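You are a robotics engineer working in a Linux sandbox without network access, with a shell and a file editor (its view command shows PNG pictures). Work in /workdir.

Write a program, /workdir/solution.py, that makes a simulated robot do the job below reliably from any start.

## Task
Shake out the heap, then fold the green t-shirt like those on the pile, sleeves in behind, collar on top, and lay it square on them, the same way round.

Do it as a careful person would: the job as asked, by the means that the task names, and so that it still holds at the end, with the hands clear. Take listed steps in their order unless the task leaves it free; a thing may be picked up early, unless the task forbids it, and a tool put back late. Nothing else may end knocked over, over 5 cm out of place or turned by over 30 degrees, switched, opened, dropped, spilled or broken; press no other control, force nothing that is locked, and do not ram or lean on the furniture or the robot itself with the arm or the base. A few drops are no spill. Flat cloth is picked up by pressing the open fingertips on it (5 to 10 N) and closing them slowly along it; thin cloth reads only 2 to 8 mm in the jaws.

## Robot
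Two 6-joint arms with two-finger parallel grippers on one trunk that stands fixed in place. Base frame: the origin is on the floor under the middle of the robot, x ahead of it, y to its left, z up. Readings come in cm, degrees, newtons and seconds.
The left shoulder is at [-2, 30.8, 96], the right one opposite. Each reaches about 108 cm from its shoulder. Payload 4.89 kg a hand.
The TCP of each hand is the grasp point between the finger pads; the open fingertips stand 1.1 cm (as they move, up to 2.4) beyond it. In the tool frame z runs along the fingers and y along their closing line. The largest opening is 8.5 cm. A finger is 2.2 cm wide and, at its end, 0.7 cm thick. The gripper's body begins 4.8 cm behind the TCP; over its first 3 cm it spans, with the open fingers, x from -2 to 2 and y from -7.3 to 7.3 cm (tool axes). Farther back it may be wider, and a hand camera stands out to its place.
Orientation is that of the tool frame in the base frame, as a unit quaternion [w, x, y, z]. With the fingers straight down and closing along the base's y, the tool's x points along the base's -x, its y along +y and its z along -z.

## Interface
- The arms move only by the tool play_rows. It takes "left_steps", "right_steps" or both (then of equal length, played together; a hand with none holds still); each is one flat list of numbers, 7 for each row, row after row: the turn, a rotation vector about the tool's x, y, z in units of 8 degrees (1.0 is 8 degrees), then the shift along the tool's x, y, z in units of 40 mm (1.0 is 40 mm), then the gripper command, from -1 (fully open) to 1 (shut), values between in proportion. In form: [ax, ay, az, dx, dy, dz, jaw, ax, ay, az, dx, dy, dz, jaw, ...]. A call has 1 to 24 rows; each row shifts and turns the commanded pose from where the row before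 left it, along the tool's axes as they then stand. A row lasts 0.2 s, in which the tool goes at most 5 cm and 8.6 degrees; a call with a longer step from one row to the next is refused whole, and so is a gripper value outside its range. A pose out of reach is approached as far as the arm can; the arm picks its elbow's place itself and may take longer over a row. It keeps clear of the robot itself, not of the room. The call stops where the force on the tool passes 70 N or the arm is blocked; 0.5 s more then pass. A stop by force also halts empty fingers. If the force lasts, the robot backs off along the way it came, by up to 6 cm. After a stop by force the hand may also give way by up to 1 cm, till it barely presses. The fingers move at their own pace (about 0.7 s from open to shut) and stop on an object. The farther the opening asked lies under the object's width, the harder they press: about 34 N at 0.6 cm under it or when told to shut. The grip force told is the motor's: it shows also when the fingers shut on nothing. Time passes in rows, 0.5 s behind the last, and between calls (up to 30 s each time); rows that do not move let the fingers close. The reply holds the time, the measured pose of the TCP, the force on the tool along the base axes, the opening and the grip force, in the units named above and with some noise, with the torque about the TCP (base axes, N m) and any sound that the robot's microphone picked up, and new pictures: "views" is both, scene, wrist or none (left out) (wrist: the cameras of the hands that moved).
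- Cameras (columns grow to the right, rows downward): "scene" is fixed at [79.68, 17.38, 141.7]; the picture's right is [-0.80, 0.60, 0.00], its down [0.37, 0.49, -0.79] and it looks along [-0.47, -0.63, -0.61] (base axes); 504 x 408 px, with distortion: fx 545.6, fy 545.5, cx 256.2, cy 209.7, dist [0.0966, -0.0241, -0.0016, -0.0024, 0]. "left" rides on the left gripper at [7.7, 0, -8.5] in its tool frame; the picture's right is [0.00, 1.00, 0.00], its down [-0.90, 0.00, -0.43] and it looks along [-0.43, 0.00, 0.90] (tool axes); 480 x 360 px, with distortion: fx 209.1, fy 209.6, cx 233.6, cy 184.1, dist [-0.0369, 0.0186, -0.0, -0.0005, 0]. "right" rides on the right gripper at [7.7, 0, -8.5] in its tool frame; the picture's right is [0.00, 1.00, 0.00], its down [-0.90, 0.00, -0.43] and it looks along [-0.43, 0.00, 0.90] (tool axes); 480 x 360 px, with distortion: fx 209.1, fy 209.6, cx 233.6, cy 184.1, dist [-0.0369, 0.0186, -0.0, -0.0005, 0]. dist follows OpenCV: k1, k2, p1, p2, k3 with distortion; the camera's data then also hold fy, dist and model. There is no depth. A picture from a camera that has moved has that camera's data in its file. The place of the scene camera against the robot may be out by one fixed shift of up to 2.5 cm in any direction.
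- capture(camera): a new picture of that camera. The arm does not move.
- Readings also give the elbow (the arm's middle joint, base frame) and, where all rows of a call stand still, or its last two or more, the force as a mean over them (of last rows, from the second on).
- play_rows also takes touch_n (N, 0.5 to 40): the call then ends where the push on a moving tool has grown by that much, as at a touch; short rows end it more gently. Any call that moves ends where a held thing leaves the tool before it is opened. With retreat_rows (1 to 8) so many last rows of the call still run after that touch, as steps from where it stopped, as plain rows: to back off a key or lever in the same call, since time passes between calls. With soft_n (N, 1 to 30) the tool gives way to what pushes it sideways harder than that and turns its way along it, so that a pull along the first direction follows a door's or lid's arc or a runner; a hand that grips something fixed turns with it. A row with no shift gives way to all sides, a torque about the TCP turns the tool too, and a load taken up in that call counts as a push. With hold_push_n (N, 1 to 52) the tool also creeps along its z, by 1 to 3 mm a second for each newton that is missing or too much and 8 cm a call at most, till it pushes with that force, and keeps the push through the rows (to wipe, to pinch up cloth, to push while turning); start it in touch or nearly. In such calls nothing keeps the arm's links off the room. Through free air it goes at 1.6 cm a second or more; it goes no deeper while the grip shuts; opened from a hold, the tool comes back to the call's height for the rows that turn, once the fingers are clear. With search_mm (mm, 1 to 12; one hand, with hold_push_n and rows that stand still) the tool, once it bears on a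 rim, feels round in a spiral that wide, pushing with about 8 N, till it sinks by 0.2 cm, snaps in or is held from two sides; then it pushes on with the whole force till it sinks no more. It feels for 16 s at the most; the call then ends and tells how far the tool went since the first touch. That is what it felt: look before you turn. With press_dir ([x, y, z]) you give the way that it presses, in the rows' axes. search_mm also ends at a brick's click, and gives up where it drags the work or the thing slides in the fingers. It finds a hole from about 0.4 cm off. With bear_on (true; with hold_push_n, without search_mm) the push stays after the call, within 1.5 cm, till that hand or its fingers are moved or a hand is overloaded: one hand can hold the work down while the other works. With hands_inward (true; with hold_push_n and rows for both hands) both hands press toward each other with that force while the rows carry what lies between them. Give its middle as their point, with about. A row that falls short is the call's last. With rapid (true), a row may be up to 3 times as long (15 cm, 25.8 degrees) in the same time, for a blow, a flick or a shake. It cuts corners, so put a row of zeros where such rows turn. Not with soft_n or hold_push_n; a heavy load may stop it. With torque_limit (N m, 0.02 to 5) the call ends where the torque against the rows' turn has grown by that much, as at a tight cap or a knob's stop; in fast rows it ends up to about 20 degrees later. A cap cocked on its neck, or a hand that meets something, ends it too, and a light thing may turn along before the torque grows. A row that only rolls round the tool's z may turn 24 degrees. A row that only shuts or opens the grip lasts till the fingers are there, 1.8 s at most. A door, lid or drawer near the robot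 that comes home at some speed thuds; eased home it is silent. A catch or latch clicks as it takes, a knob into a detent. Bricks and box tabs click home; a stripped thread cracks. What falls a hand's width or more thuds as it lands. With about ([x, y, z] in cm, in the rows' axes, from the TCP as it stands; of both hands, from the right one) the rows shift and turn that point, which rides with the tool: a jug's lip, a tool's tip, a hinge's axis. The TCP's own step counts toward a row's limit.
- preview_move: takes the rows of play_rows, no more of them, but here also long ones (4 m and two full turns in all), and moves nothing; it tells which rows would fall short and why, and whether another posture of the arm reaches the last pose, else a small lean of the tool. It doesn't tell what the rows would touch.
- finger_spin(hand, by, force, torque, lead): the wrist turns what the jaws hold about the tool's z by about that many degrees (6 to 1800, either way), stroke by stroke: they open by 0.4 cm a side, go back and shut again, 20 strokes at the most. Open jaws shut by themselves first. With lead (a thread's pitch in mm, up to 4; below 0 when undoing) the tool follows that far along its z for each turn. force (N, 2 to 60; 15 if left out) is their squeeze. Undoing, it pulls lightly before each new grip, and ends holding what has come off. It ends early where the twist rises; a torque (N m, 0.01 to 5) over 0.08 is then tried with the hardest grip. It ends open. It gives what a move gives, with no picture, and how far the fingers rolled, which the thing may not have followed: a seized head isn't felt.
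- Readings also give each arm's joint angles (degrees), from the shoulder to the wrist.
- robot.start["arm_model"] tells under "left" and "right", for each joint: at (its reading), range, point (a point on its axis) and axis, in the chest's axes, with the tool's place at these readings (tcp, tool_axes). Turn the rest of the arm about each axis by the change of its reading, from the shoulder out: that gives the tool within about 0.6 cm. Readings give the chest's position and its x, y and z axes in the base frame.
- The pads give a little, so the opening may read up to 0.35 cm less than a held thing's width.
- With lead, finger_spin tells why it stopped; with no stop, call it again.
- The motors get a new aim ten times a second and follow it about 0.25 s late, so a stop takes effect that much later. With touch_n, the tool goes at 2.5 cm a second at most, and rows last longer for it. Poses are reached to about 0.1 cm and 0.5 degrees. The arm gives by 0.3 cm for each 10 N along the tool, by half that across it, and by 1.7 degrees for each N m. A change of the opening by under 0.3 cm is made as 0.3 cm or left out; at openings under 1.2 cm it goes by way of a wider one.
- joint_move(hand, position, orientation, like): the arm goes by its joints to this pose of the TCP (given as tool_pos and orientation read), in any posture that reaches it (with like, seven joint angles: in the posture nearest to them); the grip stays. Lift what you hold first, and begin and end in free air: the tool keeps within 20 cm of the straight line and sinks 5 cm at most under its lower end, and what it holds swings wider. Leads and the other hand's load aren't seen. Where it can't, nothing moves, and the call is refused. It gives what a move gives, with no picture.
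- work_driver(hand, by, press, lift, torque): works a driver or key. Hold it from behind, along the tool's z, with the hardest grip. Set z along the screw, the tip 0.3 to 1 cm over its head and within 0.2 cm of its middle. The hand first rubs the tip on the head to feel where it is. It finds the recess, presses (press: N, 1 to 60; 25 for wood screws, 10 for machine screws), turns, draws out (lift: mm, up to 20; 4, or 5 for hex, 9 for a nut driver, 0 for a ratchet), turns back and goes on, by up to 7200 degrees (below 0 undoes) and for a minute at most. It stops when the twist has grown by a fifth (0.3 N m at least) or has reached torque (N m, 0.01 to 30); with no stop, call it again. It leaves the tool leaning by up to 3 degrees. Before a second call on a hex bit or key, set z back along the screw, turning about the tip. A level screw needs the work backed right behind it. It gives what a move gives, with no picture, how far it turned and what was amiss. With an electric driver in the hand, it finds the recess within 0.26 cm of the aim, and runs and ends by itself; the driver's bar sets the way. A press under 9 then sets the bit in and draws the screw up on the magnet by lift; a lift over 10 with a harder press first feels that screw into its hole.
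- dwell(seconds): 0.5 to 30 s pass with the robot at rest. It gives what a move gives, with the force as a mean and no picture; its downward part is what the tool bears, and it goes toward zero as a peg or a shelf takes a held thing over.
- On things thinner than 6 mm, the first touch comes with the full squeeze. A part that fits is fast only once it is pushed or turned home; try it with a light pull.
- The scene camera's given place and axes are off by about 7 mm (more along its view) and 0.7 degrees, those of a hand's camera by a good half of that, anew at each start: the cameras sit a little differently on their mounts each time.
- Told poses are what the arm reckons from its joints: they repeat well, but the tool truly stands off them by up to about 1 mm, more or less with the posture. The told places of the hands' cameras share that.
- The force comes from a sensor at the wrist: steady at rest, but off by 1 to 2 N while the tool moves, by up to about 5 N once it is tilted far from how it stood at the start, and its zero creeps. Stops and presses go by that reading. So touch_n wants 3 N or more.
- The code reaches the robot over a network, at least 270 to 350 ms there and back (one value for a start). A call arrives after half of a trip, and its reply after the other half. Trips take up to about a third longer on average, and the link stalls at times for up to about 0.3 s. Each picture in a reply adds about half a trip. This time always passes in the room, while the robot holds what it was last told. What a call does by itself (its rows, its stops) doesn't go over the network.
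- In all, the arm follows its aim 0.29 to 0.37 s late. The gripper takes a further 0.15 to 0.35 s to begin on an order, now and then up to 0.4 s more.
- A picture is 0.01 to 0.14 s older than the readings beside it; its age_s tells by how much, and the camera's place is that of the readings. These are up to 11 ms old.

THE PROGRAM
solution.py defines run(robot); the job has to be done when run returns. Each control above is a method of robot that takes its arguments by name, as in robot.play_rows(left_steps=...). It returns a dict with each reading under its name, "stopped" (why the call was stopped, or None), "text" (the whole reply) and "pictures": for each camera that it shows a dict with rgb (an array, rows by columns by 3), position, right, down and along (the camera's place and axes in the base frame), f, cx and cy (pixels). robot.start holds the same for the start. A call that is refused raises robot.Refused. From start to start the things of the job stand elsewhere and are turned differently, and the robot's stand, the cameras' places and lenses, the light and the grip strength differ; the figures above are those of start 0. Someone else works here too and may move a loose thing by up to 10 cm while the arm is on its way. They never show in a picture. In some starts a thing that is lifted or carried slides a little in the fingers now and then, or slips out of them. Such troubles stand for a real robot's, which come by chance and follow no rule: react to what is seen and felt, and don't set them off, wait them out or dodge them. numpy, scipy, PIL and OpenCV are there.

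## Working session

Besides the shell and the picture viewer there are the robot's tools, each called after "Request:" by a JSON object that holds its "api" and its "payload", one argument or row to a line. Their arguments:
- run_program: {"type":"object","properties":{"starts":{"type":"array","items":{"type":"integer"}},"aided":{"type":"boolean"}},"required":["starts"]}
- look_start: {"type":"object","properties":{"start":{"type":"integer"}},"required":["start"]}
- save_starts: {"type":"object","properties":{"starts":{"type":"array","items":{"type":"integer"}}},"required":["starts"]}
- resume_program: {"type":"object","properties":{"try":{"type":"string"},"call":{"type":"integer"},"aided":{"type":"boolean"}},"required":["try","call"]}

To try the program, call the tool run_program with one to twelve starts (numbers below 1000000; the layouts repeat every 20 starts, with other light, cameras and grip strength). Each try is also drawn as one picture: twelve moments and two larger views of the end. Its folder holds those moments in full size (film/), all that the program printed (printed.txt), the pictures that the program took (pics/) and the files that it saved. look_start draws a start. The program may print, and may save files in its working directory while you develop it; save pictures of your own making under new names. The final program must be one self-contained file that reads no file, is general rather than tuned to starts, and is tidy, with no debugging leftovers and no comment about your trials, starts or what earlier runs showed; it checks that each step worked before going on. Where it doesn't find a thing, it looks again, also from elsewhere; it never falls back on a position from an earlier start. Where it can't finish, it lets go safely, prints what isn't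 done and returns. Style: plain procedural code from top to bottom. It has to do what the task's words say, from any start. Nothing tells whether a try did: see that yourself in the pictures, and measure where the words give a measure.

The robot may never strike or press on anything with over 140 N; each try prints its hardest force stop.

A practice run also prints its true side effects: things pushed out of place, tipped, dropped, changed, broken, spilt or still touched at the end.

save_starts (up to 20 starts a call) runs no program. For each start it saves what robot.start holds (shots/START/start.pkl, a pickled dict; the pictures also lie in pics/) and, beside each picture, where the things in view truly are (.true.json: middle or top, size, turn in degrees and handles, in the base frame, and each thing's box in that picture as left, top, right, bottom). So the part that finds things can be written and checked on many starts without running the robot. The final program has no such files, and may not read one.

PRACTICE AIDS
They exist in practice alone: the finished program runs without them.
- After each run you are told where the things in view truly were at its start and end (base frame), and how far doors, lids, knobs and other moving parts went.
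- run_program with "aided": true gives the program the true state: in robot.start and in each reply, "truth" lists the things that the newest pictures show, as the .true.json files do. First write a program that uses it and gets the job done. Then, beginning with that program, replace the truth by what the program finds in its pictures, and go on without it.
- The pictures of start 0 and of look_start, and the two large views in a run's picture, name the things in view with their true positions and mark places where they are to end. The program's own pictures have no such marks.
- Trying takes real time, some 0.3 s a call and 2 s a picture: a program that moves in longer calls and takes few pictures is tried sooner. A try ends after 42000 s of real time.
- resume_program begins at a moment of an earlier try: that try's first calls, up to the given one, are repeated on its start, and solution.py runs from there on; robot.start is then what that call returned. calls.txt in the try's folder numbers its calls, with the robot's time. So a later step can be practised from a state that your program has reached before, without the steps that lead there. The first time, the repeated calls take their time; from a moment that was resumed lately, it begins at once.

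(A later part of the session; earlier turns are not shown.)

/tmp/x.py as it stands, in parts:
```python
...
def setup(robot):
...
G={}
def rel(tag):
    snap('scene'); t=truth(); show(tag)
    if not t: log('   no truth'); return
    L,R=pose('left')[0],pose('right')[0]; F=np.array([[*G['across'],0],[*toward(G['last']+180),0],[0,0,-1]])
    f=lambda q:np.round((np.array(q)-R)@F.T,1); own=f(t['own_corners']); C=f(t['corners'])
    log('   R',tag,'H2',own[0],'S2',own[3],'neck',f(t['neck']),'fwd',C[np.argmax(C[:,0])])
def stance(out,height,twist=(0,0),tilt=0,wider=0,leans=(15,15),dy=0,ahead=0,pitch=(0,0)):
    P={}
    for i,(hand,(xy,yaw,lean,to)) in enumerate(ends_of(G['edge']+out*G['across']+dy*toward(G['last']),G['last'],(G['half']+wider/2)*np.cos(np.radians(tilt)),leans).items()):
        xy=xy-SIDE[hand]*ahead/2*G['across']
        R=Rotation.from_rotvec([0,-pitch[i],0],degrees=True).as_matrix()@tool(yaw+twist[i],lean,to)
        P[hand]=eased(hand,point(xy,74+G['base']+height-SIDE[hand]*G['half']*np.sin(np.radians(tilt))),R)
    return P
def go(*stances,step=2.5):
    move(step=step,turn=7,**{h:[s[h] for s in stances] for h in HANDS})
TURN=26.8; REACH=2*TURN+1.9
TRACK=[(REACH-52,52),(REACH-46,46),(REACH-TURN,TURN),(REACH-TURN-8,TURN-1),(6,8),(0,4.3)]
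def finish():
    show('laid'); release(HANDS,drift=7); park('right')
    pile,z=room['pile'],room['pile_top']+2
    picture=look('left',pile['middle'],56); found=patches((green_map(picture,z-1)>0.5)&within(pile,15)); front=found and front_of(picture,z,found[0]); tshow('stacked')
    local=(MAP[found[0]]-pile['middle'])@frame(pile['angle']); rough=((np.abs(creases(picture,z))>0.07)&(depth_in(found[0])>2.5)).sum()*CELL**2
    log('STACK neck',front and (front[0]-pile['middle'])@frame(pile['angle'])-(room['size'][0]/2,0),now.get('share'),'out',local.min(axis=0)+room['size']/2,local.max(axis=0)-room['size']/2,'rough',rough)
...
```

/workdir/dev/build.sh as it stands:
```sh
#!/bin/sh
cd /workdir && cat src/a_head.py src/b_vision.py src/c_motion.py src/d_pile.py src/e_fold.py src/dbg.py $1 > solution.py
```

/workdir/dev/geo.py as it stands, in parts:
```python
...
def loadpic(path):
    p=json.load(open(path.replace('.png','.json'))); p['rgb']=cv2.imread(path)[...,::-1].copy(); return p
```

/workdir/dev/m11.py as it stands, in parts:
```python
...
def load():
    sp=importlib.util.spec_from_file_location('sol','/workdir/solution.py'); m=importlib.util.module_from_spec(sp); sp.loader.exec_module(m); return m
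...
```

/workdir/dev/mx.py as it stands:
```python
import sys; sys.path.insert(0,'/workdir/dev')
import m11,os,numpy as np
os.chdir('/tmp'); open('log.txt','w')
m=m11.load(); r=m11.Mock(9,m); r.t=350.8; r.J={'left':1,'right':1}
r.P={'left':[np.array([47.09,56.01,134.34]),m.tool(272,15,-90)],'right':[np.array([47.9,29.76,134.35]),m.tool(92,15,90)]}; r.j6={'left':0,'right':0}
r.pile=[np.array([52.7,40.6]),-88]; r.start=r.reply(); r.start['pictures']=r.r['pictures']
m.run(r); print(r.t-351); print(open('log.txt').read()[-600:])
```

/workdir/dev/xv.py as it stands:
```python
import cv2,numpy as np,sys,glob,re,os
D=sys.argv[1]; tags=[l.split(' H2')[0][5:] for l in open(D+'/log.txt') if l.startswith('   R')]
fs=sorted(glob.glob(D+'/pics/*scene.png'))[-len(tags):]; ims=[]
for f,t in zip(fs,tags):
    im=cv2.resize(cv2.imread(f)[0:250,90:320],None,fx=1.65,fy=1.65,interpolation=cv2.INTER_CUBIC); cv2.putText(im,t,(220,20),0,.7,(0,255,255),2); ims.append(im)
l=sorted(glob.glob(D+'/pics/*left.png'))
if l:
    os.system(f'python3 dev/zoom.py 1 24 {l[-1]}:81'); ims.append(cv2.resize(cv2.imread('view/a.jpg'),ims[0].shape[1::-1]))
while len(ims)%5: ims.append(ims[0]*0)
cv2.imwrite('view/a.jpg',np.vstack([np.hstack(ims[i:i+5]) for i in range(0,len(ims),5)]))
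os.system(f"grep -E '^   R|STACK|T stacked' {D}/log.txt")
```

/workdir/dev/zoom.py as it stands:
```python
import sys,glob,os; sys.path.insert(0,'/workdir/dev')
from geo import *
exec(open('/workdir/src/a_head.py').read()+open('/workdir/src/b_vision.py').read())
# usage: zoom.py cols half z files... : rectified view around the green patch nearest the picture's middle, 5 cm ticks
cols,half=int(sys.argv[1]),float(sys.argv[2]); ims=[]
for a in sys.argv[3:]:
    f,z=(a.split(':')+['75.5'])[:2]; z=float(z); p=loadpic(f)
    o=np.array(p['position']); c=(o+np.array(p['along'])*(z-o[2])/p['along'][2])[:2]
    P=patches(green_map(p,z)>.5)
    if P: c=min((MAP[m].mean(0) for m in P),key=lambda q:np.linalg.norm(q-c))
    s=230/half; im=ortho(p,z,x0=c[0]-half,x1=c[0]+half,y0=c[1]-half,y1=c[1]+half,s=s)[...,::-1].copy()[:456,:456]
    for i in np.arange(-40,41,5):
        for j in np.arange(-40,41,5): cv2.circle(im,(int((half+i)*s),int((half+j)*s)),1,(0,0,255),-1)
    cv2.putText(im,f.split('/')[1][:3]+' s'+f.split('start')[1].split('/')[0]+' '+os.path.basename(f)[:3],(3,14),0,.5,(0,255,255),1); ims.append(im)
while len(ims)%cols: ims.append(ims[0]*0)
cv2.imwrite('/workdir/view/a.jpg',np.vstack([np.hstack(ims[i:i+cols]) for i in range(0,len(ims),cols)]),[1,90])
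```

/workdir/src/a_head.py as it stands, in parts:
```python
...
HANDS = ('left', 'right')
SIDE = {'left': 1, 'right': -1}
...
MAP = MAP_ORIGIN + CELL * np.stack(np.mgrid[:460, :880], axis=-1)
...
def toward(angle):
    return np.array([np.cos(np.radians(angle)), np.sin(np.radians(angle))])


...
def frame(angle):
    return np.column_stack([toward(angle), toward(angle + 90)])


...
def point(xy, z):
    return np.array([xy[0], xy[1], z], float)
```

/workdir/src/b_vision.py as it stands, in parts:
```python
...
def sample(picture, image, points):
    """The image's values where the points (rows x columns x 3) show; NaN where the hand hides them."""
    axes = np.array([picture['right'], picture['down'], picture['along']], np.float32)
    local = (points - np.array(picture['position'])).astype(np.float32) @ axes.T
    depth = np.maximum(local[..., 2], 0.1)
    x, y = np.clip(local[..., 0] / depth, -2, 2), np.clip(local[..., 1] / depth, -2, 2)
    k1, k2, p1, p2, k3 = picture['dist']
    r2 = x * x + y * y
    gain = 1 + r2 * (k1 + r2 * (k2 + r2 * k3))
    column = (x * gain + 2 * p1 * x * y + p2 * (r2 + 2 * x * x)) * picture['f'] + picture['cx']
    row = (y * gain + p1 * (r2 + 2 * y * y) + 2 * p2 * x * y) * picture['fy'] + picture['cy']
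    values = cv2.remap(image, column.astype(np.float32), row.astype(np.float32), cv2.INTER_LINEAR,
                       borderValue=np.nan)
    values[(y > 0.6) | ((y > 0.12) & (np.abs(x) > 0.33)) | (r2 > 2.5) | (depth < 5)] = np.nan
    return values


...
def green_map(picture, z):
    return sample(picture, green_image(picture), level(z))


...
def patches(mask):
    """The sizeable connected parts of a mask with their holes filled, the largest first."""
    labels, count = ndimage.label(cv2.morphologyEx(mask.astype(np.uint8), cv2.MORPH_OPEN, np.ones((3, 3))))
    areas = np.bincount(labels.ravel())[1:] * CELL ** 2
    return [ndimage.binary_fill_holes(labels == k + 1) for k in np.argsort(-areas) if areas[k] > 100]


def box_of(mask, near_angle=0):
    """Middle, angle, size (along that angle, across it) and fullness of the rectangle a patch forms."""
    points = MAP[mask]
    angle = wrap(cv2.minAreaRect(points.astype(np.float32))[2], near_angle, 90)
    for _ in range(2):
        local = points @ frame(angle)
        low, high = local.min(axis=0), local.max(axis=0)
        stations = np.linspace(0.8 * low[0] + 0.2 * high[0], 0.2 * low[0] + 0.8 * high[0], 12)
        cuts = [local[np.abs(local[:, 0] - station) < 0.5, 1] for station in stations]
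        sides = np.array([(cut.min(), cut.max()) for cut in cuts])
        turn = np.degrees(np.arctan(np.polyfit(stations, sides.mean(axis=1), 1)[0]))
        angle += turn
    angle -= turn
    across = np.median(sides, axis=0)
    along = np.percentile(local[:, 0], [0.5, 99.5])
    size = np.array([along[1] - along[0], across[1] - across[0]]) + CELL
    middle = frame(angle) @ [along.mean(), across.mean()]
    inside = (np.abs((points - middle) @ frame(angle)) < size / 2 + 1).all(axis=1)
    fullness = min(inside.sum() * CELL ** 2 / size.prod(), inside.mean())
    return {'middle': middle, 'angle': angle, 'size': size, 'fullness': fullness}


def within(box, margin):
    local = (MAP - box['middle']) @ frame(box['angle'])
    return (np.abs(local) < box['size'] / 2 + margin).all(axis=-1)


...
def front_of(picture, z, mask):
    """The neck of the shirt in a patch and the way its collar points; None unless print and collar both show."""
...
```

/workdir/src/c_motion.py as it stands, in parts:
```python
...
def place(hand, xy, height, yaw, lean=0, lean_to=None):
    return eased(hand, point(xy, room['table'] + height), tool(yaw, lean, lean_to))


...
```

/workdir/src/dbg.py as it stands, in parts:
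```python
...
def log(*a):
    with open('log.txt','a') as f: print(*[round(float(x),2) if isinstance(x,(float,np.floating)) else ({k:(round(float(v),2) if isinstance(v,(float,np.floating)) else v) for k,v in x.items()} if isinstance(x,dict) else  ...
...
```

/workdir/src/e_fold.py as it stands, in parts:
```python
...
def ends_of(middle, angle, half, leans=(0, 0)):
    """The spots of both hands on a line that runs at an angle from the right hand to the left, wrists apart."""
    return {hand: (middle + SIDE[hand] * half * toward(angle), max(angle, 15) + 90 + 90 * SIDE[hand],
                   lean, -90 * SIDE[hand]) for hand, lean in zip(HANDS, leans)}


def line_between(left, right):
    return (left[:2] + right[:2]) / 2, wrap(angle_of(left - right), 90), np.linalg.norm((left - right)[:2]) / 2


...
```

View /workdir/view/a.jpg

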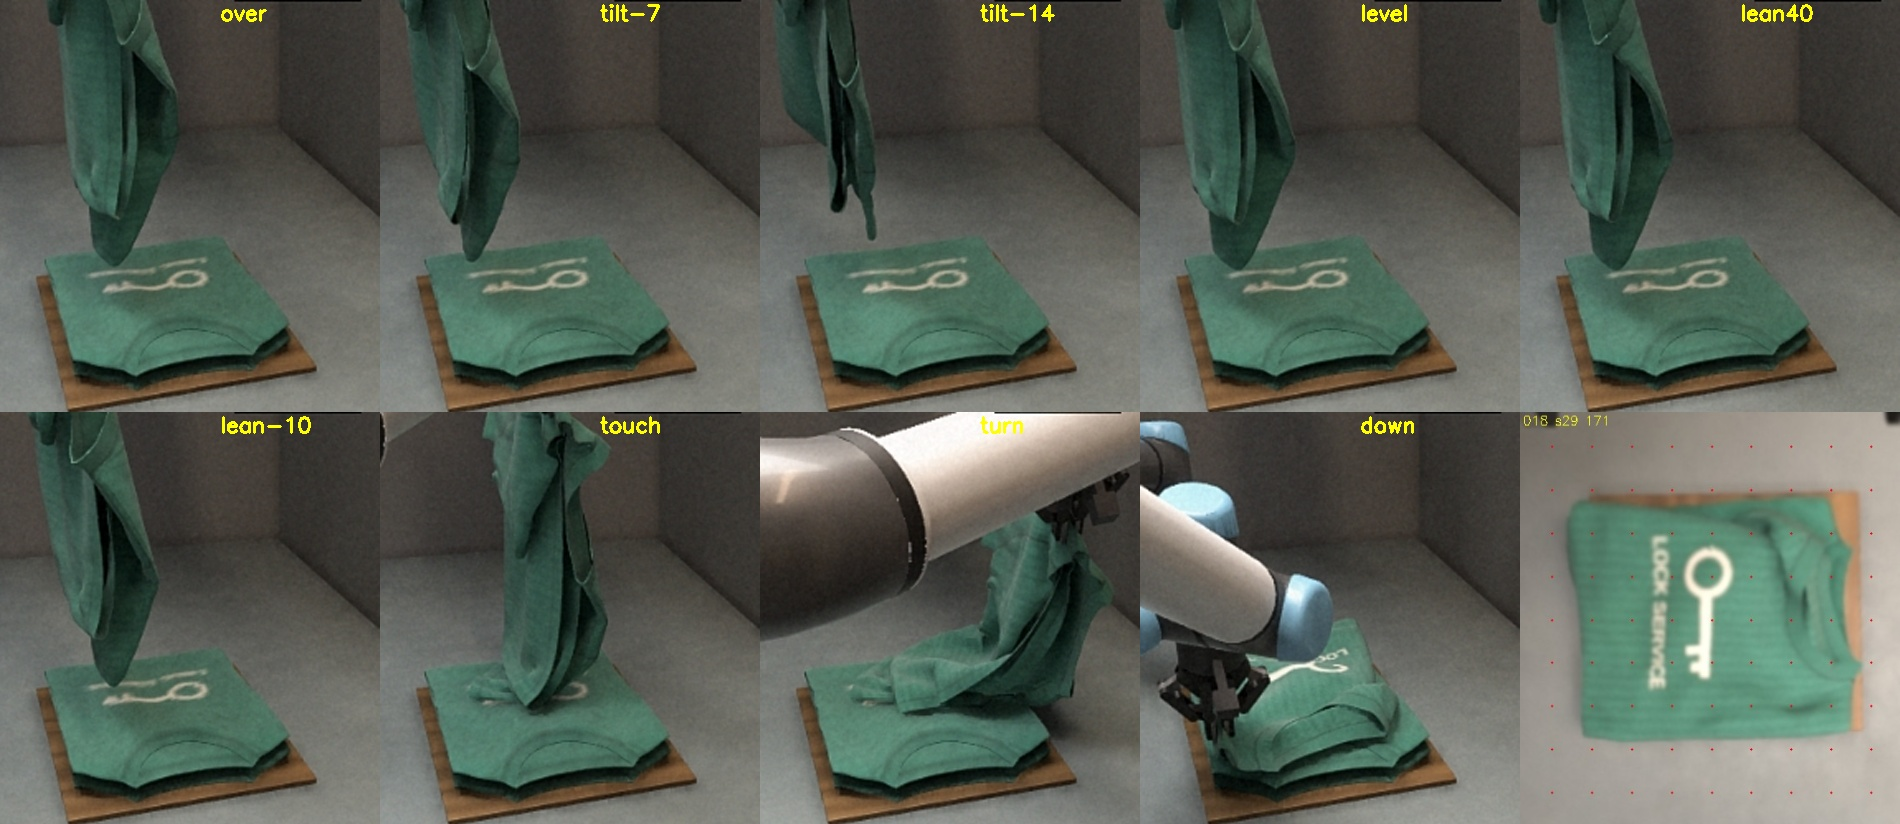

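```bash
cd /workdir; cat >> dev/x_base.py <<'E'
def slant(out,height,tilt,back=False,leans=(15,15)):
    """hands as if the cloth stood up from a crease that is askew by the tilt; right hand lower"""
    t=np.radians(tilt); n=np.array([-np.cos(t) if back else np.cos(t),np.sin(t)]); F=np.column_stack([G['across'],toward(G['last'])]); Q={}
    for hand in HANDS:
        z=height+SIDE[hand]*G['half']*np.sin(t); flat=np.array([out+height*n[0],SIDE[hand]*G['half']])
        Q[hand]=point(G['edge']+F@(flat-z*n),G['base']+z)
    mid,ang,half=line_between(Q['left'],Q['right'])
    return {hand:place(hand,xy,Q[hand][2],*st) for hand,(xy,*st) in ends_of(mid,ang,half,leans).items()}
E
cat > dev/x3.py <<'E'
def run(robot):
    setup(robot); T=12; c=np.cos(np.radians(T))
    go(slant(REACH-56,56,T)); rel('tilted')
    go(slant(REACH-46,46,T),slant(REACH-36,36,T)); rel('36')
    go(slant(REACH-TURN-3,TURN+3,T)); rel('30')
    go(slant(REACH-TURN,TURN,0)); rel('turn')
    go(stance(*TRACK[3])); rel('back')
    go(*[stance(*t) for t in TRACK[4:]]); rel('down')
    finish()
E
cat dev/x_base.py dev/x3.py > /tmp/x.py; dev/build.sh /tmp/x.py; python3 dev/mx.py | head -3; grep -v truth /tmp/log.txt | cut -c1-130
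```

```text
  start 9 [('go', 1094)] {'right far': ((88.2), [47.0, 28.0, 134.0])}
30.299999999999955
.0] gap 0.6 g 30 | r [70.55, 30.53, 105.04] F[0.0, 0.0, 0.0] gap 0.6 g 30
STATE 351 351.7
tilted t 354.0 | l [38.22, 43.49, 136.97] F[0.0, 0.0, 0.0] gap 0.6 g 30 | r [44.42, 18.56, 131.51] F[0.0, 0.0, 0.0] gap 0.6 g 30
36 t 357.9 | l [58.08, 48.33, 116.97] F[0.0, 0.0, 0.0] gap 0.6 g 30 | r [64.26, 23.4, 111.51] F[0.0, 0.0, 0.0] gap 0.6 g 30
30 t 360.2 | l [64.22, 49.82, 110.77] F[0.0, 0.0, 0.0] gap 0.6 g 30 | r [70.42, 24.89, 105.31] F[0.0, 0.0, 0.0] gap 0.6 g 30
turn t 362.7 | l [69.66, 56.78, 105.04] F[0.0, 0.0, 0.0] gap 0.6 g 30 | r [70.55, 30.53, 105.04] F[0.0, 0.0, 0.0] gap 0.6 g 30
back t 365.0 | l [61.66, 56.51, 104.04] F[0.0, 0.0, 0.0] gap 0.6 g 30 | r [62.56, 30.26, 104.04] F[0.0, 0.0, 0.0] gap 0.6 g 30
down t 369.1 | l [40.98, 55.8, 82.54] F[0.0, 0.0, 0.0] gap 0.6 g 30 | r [41.87, 29.56, 82.54] F[0.0, 0.0, 0.0] gap 0.6 g 30
laid t 369.1 | l [40.98, 55.8, 82.54] F[0.0, 0.0, 0.0] gap 0.6 g 30 | r [41.87, 29.56, 82.54] F[0.0, 0.0, 0.0] gap 0.6 g 30
STACK neck None (np.float64(0.0), np.float64(0.0), np.float32(104.498985)) out [0.18 0.3 ] [-0.26 -0.17] rough 0.0
```

Request:
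{"api": "resume_program", "payload": {
  "try": "016_start29",
  "call": 115,
  "aided": true
}}

```text
start 29: the program ran to its end; ended at 382 s after 17 calls; force stops 0; side effects: pile board was pushed out of place; picture: runs/019_start29/film.png
truly, at the start (base frame, cm): green t-shirt middle [51.3, -4.8, 78.1], its own corners (two of the hem, then the upper outer ends) [[63.8, -8.8, 74.3], [49.1, -6.7, 74.2], [63.7, 2.4, 74.1], [57.4, -13.7, 74.1]], the middle of its top edge [39.6, 1.5, 74.8], 13% lying open
truly, at the end (base frame, cm): green t-shirt middle [52.5, 41.3, 80.2], its own corners (two of the hem, then the upper outer ends) [[51.4, 29.3, 78.9], [42.8, 30.5, 79.6], [56.4, 36.0, 79.9], [46.6, 34.5, 78.9]], the middle of its top edge [52.9, 22.9, 79.0], 28% lying open; folded green t-shirt middle [53.8, 40.2, 77.8], turned -179.0 degrees; folded green t-shirt middle [54.2, 39.9, 75.9], turned 180.0 degrees
```

```bash
cd /workdir; python3 dev/xv.py runs/019_start29
```

```text
   R tilted H2 [-2.7 -8.9 41.2] S2 [ -0.4 -14.9  46.7] neck [ 0.3  4.  14.8] fwd [2.8 6.8 7.9]
   R 36 H2 [-12.7  -6.7  32.5] S2 [-17.2 -11.7  32.6] neck [ 1.1  3.9 14.5] fwd [3.1 6.4 7.9]
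   R 30 H2 [-18.8  -5.3  26.4] S2 [-23.3 -10.4  26.5] neck [ 2.9  3.4 14.4] fwd [4.1 6.1 7.8]
   R turn H2 [-19.1   0.2  26. ] S2 [-23.7  -4.8  26.1] neck [ 5.2  4.3 12.9] fwd [5.4 6.7 5.4]
   R back H2 [-11.1   0.4  25. ] S2 [-15.7  -4.8  25.1] neck [ 6.3  4.1 12.8] fwd [10.4  5.3 19. ]
   R down H2 [9.6 0.6 3.7] S2 [ 4.9 -4.8  3.7] neck [10.9  6.9  3.6] fwd [25.4  6.5  3. ]
   T stacked own [[51.4, 29.3, 78.9], [42.8, 30.5, 79.6], [56.4, 36.0, 79.9], [46.6, 34.5, 78.9]] neck [52.9, 22.9, 79.0] open 0.28 top 84.1 corners [[39.7, 57.8, 80.9], [39.3, 24.8, 81.5], [67.5, 23.9, 79.5], [63.8, 55.8, 80.8]]
STACK neck [ 0.59 -1.44] (np.float64(1.0), np.float64(0.275), np.float32(65.87297)) out [-0.42 -1.5 ] [ 2.46 -0.49] rough 4.69
```

View /workdir/view/a.jpg

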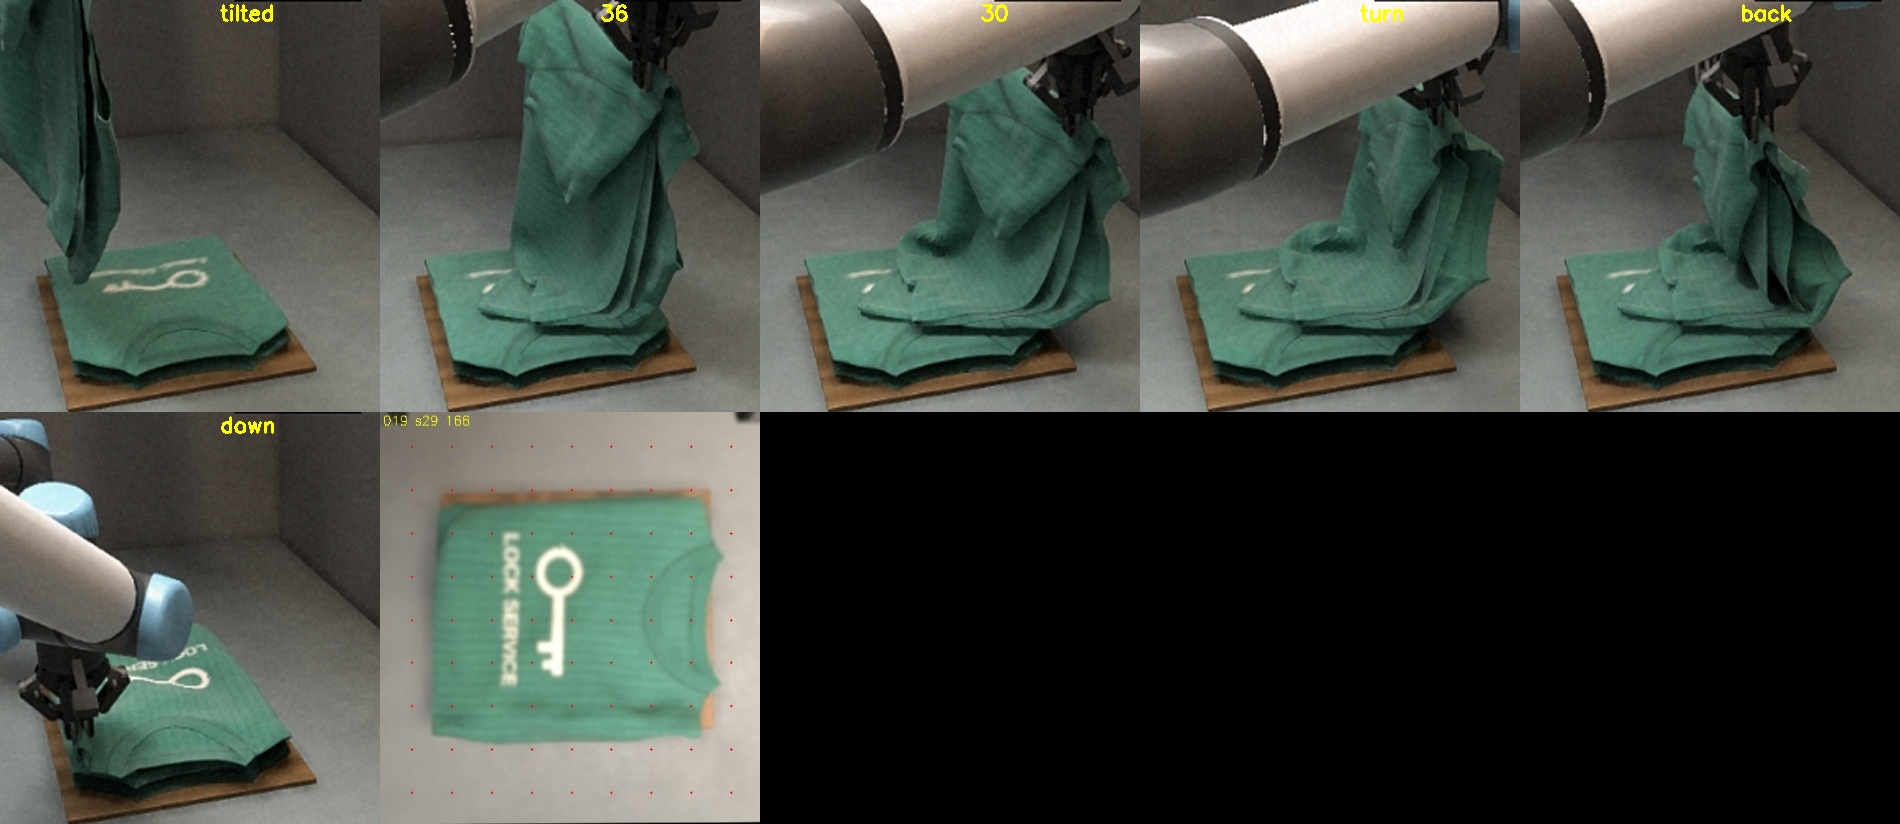

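```bash
cd /workdir; cat > dev/v9.py <<'E'
import sys,glob,os,re,json,ast; sys.path.insert(0,'/workdir/dev')
from geo import *
exec(open('/workdir/src/a_head.py').read()+open('/workdir/src/b_vision.py').read())
np.set_printoptions(precision=1,suppress=True,linewidth=200)
for d in sys.argv[1:]:
    fs=[f for f in sorted(glob.glob(d+'/pics/*_left.json')) if 'true' not in f]; H=[json.load(open(f))['position'][2]-74 for f in fs]
    ks=[k for k in range(len(fs)-1) if abs(H[k]-56)<.6 and abs(H[k+1]-28)<.6]
    if not ks: continue
    k=ks[0]; L=open(d+'/log.txt').read(); top=float(re.search(r"'pile_top': ([\d.]+)",L).group(1))
    p=loadpic(fs[k-1][:-4]+'png'); o=np.array(p['position'][:2])
    m=min(patches(green_map(p,top-1)>.5),key=lambda m:np.linalg.norm(MAP[m].mean(0)-o)); b=box_of(m,-90); loc=(MAP[m]-b['middle'])@frame(b['angle']); f=front_of(p,top,m)
    e=np.array([loc.min(0),loc.max(0)]); n0=f and (f[0]-b['middle'])@frame(b['angle'])
    q=loadpic(fs[k][:-4]+'png'); z=top+2; s=patches((green_map(q,z-1)>.5)&within(b,15))[0]; loc=(MAP[s]-b['middle'])@frame(b['angle']); g=front_of(q,z,s); bs=box_of(s,-90)
    t=re.search(r'T stacked.*neck (\[.*?\]).*top ([\d.]+) corners (.*)\nSTACK.*\((\[.*?\]), (.*?)\)',L); c=np.array(ast.literal_eval(t.group(4))[:2]); F=frame(float(t.group(5))); C=(np.array(ast.literal_eval(t.group(3)))[:,:2]-c)@F
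    print(d[5:],'pile',e.ravel(),'neck',n0,'| shirt-pile',(np.array([loc.min(0),loc.max(0)])-e).ravel(),'neck',g and (g[0]-b['middle'])@frame(b['angle']),'full %.2f'%bs['fullness'],'| true neck',(np.array(ast.literal_eval(t.group(1)))[:2]-c)@F,'C',C.ravel(),'top',t.group(2))
E
python3 dev/v9.py runs/016*; grep -B3 -A12 MISHAP runs/016_start23/log.txt | cut -c1-220 | head -40
```

```text
016_start20 pile [-17.9 -14.3  18.7  14.4] neck [17.7 -0.1] | shirt-pile [-2.8 -1.6  0.5  0.9] neck [16.6  0.2] full 0.96 | true neck [15.8  0.4] C [-17.1 -14.8  15.4 -13.6  12.6  15.1 -20.2  13.1] top 82.3
016_start21 pile [-17.5 -14.   18.1  14. ] neck [17.4  0.1] | shirt-pile [-1.1 -0.7  1.2  1.5] neck [17.2 -1.9] full 0.97 | true neck [17.1 -2.3] C [-17.8 -12.8  14.8 -14.5  14.3  15.2 -18.3  11.8] top 83.1
016_start26 pile [-17.3 -13.8  18.   13.8] neck [17.3 -0.2] | shirt-pile [-1.3  0.5 -0.   1.6] neck None full 0.98 | true neck [15.8 -2.2] C [-17.6 -12.   15.6 -13.1  15.6  13.1 -15.5  14.9] top 83.2
016_start28 pile [-17.4 -13.9  18.   13.8] neck [17.3 -0. ] | shirt-pile [-1.4 -0.9 -0.1  1. ] neck [16.8 -2.7] full 0.98 | true neck [16.1 -2.7] C [-17.9 -14.   15.4 -14.2  13.3  15.1 -17.5  13.2] top 83.2
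016_start29 pile [-17.7 -14.2  18.2  14.2] neck [17.5 -0. ] | shirt-pile [-0.7 -1.6  0.2  1.2] neck None full 0.98 | true neck [15.2 -0.2] C [-18.  -14.4  15.4 -14.5  10.1  15.9 -17.6  10.5] top 84.0
016_start31 pile [-17.4 -13.9  18.   14. ] neck [17.6 -0. ] | shirt-pile [-1.9 -0.4  0.   2.5] neck [17.7  0.1] full 0.96 | true neck [14.9  0. ] C [-18.  -11.7  15.7 -12.4  15.   15.8 -17.2  14.7] top 84.5
016_start32 pile [-17.6 -14.1  18.1  14.1] neck [17.4  0. ] | shirt-pile [ 0.  -0.8  1.6  1.6] neck [18.2 -2.2] full 0.97 | true neck [17.4 -2.2] C [-17.2 -13.7  16.2 -13.7  16.   14.4 -15.9  12.5] top 83.2
016_start33 pile [-17.5 -13.9  18.1  14. ] neck [17.4  0. ] | shirt-pile [-0.9 -0.9 -0.   1.6] neck [16.8 -0.2] full 0.97 | true neck [16.  -0.4] C [-16.8 -13.2  15.1 -12.8  13.7  15.9 -17.9  14.8] top 83.1
016_start34 pile [-17.5 -14.   18.2  14.1] neck [17.4  0.1] | shirt-pile [-1.2 -0.2  0.4  0.8] neck [17.3 -0.6] full 0.97 | true neck [16.1 -0.4] C [-18.2 -12.8  15.3 -13.3  14.5  14.3 -15.3  13.1] top 84.6
016_start36 pile [-17.4 -14.   18.1  13.9] neck [17.5 -0. ] | shirt-pile [ 0.  -0.   1.2  2.1] neck None full 0.98 | true neck [16.5 -6.2] C [-16.9 -12.9  18.1 -12.4  17.2  14.7 -13.3  15.4] top 82.7
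016_start39 pile [-17.4 -13.9  18.   13.9] neck [17.3 -0. ] | shirt-pile [-2.1 -0.3  0.2  1.4] neck [16.8 -0.1] full 0.97 | true neck [15.6 -0.1] C [-18.2 -13.2  15.4 -12.4  13.8  15.3 -18.1  14.3] top 84.5
FRONT (array([56.05, 67.31]), np.float64(90.67208936424964)) (np.float64(0.975), np.float64(0.475), np.float32(46.97835)) [-1.15  0.41]
FLAT -23.07 18.96 [(np.float64(-65.7678967806943), np.float64(-2.24294067532195)), (np.float64(-65.33023552780006), np.float64(-0.5553654195300939)), (np.float64(-64.64259147432628), np.float64(-2.638059503152968))]
pinched t 224.4 | l [77.17, 34.17, 76.62] F[-1.0, 0.0, 8.5] gap 0.35 g 22.7 | r [40.06, 33.65, 76.84] F[1.1, 0.1, 7.9] gap 0.48 g 23.2
MISHAP the left hand fell short t 226.8 | l [78.25, 35.18, 88.45] F[-0.1, -0.2, -0.1] gap 0.35 g 22.8 | r [41.91, 29.22, 90.08] F[1.7, -0.2, 0.9] gap 0.4 g 22.4
   T  own [[36.3, 4.7, 74.3], [77.3, 9.2, 74.2], [93.7, 47.2, 74.5], [47.5, 44.0, 74.1]] neck [57.5, 57.3, 74.2] open 0.66 top 89.6 corners [[37.6, 51.7, 74.5], [36.3, 4.7, 74.3], [79.9, 8.9, 74.2], [93.7, 47.2, 74.5]]
let_go failed t 230.6 | l [78.2, 36.59, 92.26] F[0.2, -0.4, 0.2] gap 2.97 g 0.1 | r [41.91, 29.23, 90.06] F[1.7, -0.1, 0.5] gap 0.4 g 23.0
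let_go failed t 233.4 | l [77.95, 38.04, 96.09] F[0.0, -0.4, -0.6] gap 2.97 g 0.0 | r [41.92, 29.23, 90.06] F[1.4, -0.2, 1.1] gap 0.4 g 23.0
  pile {'middle': array([42.54, 93.94]), 'angle': -88.65, 'size': array([34.43, 27.38]), 'fullness': 0.99} (array([42.96, 76.61]), np.float64(-88.91095308536487)) (np.float64(0.95), np.float64(0.3), np.float32(51.2207)) 
  spread [55.47 57.24] 96.37 0.86 True [93.94 46.14]
   T corner own [[36.2, 4.3, 74.2], [77.1, 9.3, 74.2], [93.1, 47.2, 74.5], [47.4, 43.9, 74.1]] neck [57.2, 57.4, 74.2] open 0.66 top 89.6 corners [[37.4, 51.6, 74.4], [36.2, 4.3, 74.2], [79.7, 9.0, 74.2], [94.1, 46.4, 74
CORNER [92.38 45.88] [-0.72 -1.33]
pinched t 260.3 | l [92.58, 45.84, 76.59] F[1.1, -0.5, 6.2] gap 0.35 g 22.8 | r [41.91, 29.22, 90.07] F[2.4, 1.2, 0.3] gap 0.4 g 22.5
high t 268.4 | l [62.45, 27.68, 170.6] F[-3.5, -1.0, -10.7] gap 0.35 g 22.9 | r [38.74, 11.38, 111.43] F[6.3, 1.4, 8.9] gap 0.4 g 22.7
   T hang own [[60.4, 20.0, 88.2], [59.1, 23.9, 113.2], [64.3, 27.3, 170.5], [58.4, 16.6, 98.9]] neck [65.4, 29.2, 131.7] open 0.08 top 172.2 corners [[45.9, 2.4, 108.9], [45.9, 2.4, 108.9], [70.2, 22.1, 109.6], [65.9, 3
TIP [69.52 28.33 82.48] [ 9.12  8.33 -5.72]
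MISHAP stopped in row 10 (left hand): the held thing left the tool; the commanded pose is now the measured one t 283.7 | l [62.53, 27.73, 170.68] F[-0.5, 0.5, -1.5] gap 0.0 g 18.1 | r [60.0, 17.0, 93.16] F[2.6, -0.4, 1.4
   T  own [[61.3, 19.8, 74.1], [76.3, 30.1, 74.2], [65.5, 30.0, 82.0], [57.4, 14.8, 75.4]] neck [59.7, 35.5, 74.6] open 0.14 top 95.2 corners [[54.4, 13.4, 77.1], [74.1, 14.4, 79.1], [77.6, 30.5, 74.2], [55.1, 36.8, 74.2
PUSH from [ 42.54  93.94 -88.65] to [48.19 80.18 12.88] via None
MISHAP the pile is not back in its place t 310.5 | l [47.88, 61.93, 115.96] F[0.1, -0.3, 0.1] gap 8.51 g 0.0 | r [47.88, -34.97, 115.88] F[0.7, -0.4, -0.5] gap 8.47 g 0.0
   T  own [[51.2, 12.7, 77.0], [62.2, 13.5, 74.2], [60.5, 25.4, 74.1], [56.7, 16.9, 81.4]] neck [52.3, 24.5, 74.5] open 0.17 top 82.8 corners [[47.1, 22.7, 76.0], [57.1, 5.2, 76.0], [76.6, 25.8, 75.8], [60.9, 33.7, 74.8]
  pile {'middle': array([42.55, 93.93]), 'angle': -88.51, 'size': array([34.45, 27.4 ]), 'fullness': 0.99} (array([42.91, 76.59]), np.float64(-88.99749435121142)) (np.float64(0.95), np.float64(0.275), np.float32(50.79831
PUSH from [ 42.55  93.93 -88.51] to [48.19 80.18 12.88] via None
MISHAP the pile is not back in its place t 314.1 | l [48.57, 94.0, 118.33] F[0.2, -0.1, -0.2] gap 8.51 g 0.0 | r [47.91, -34.96, 115.89] F[0.5, -0.2, -0.1] gap 8.47 g 0.1
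   T  own [[51.2, 12.7, 77.0], [62.2, 13.5, 74.2], [60.5, 25.4, 74.1], [56.7, 16.9, 81.4]] neck [52.3, 24.5, 74.5] open 0.17 top 82.8 corners [[47.1, 22.7, 76.0], [57.1, 5.2, 76.0], [76.6, 25.8, 75.8], [60.9, 33.7, 74.8]
END t 319.2 | l [48.01, 61.98, 116.05] F[-0.3, -0.3, -0.5] gap 8.51 g 0.1 | r [47.91, -34.97, 115.88] F[-0.3, -0.5, 0.1] gap 8.47 g 0.1
```

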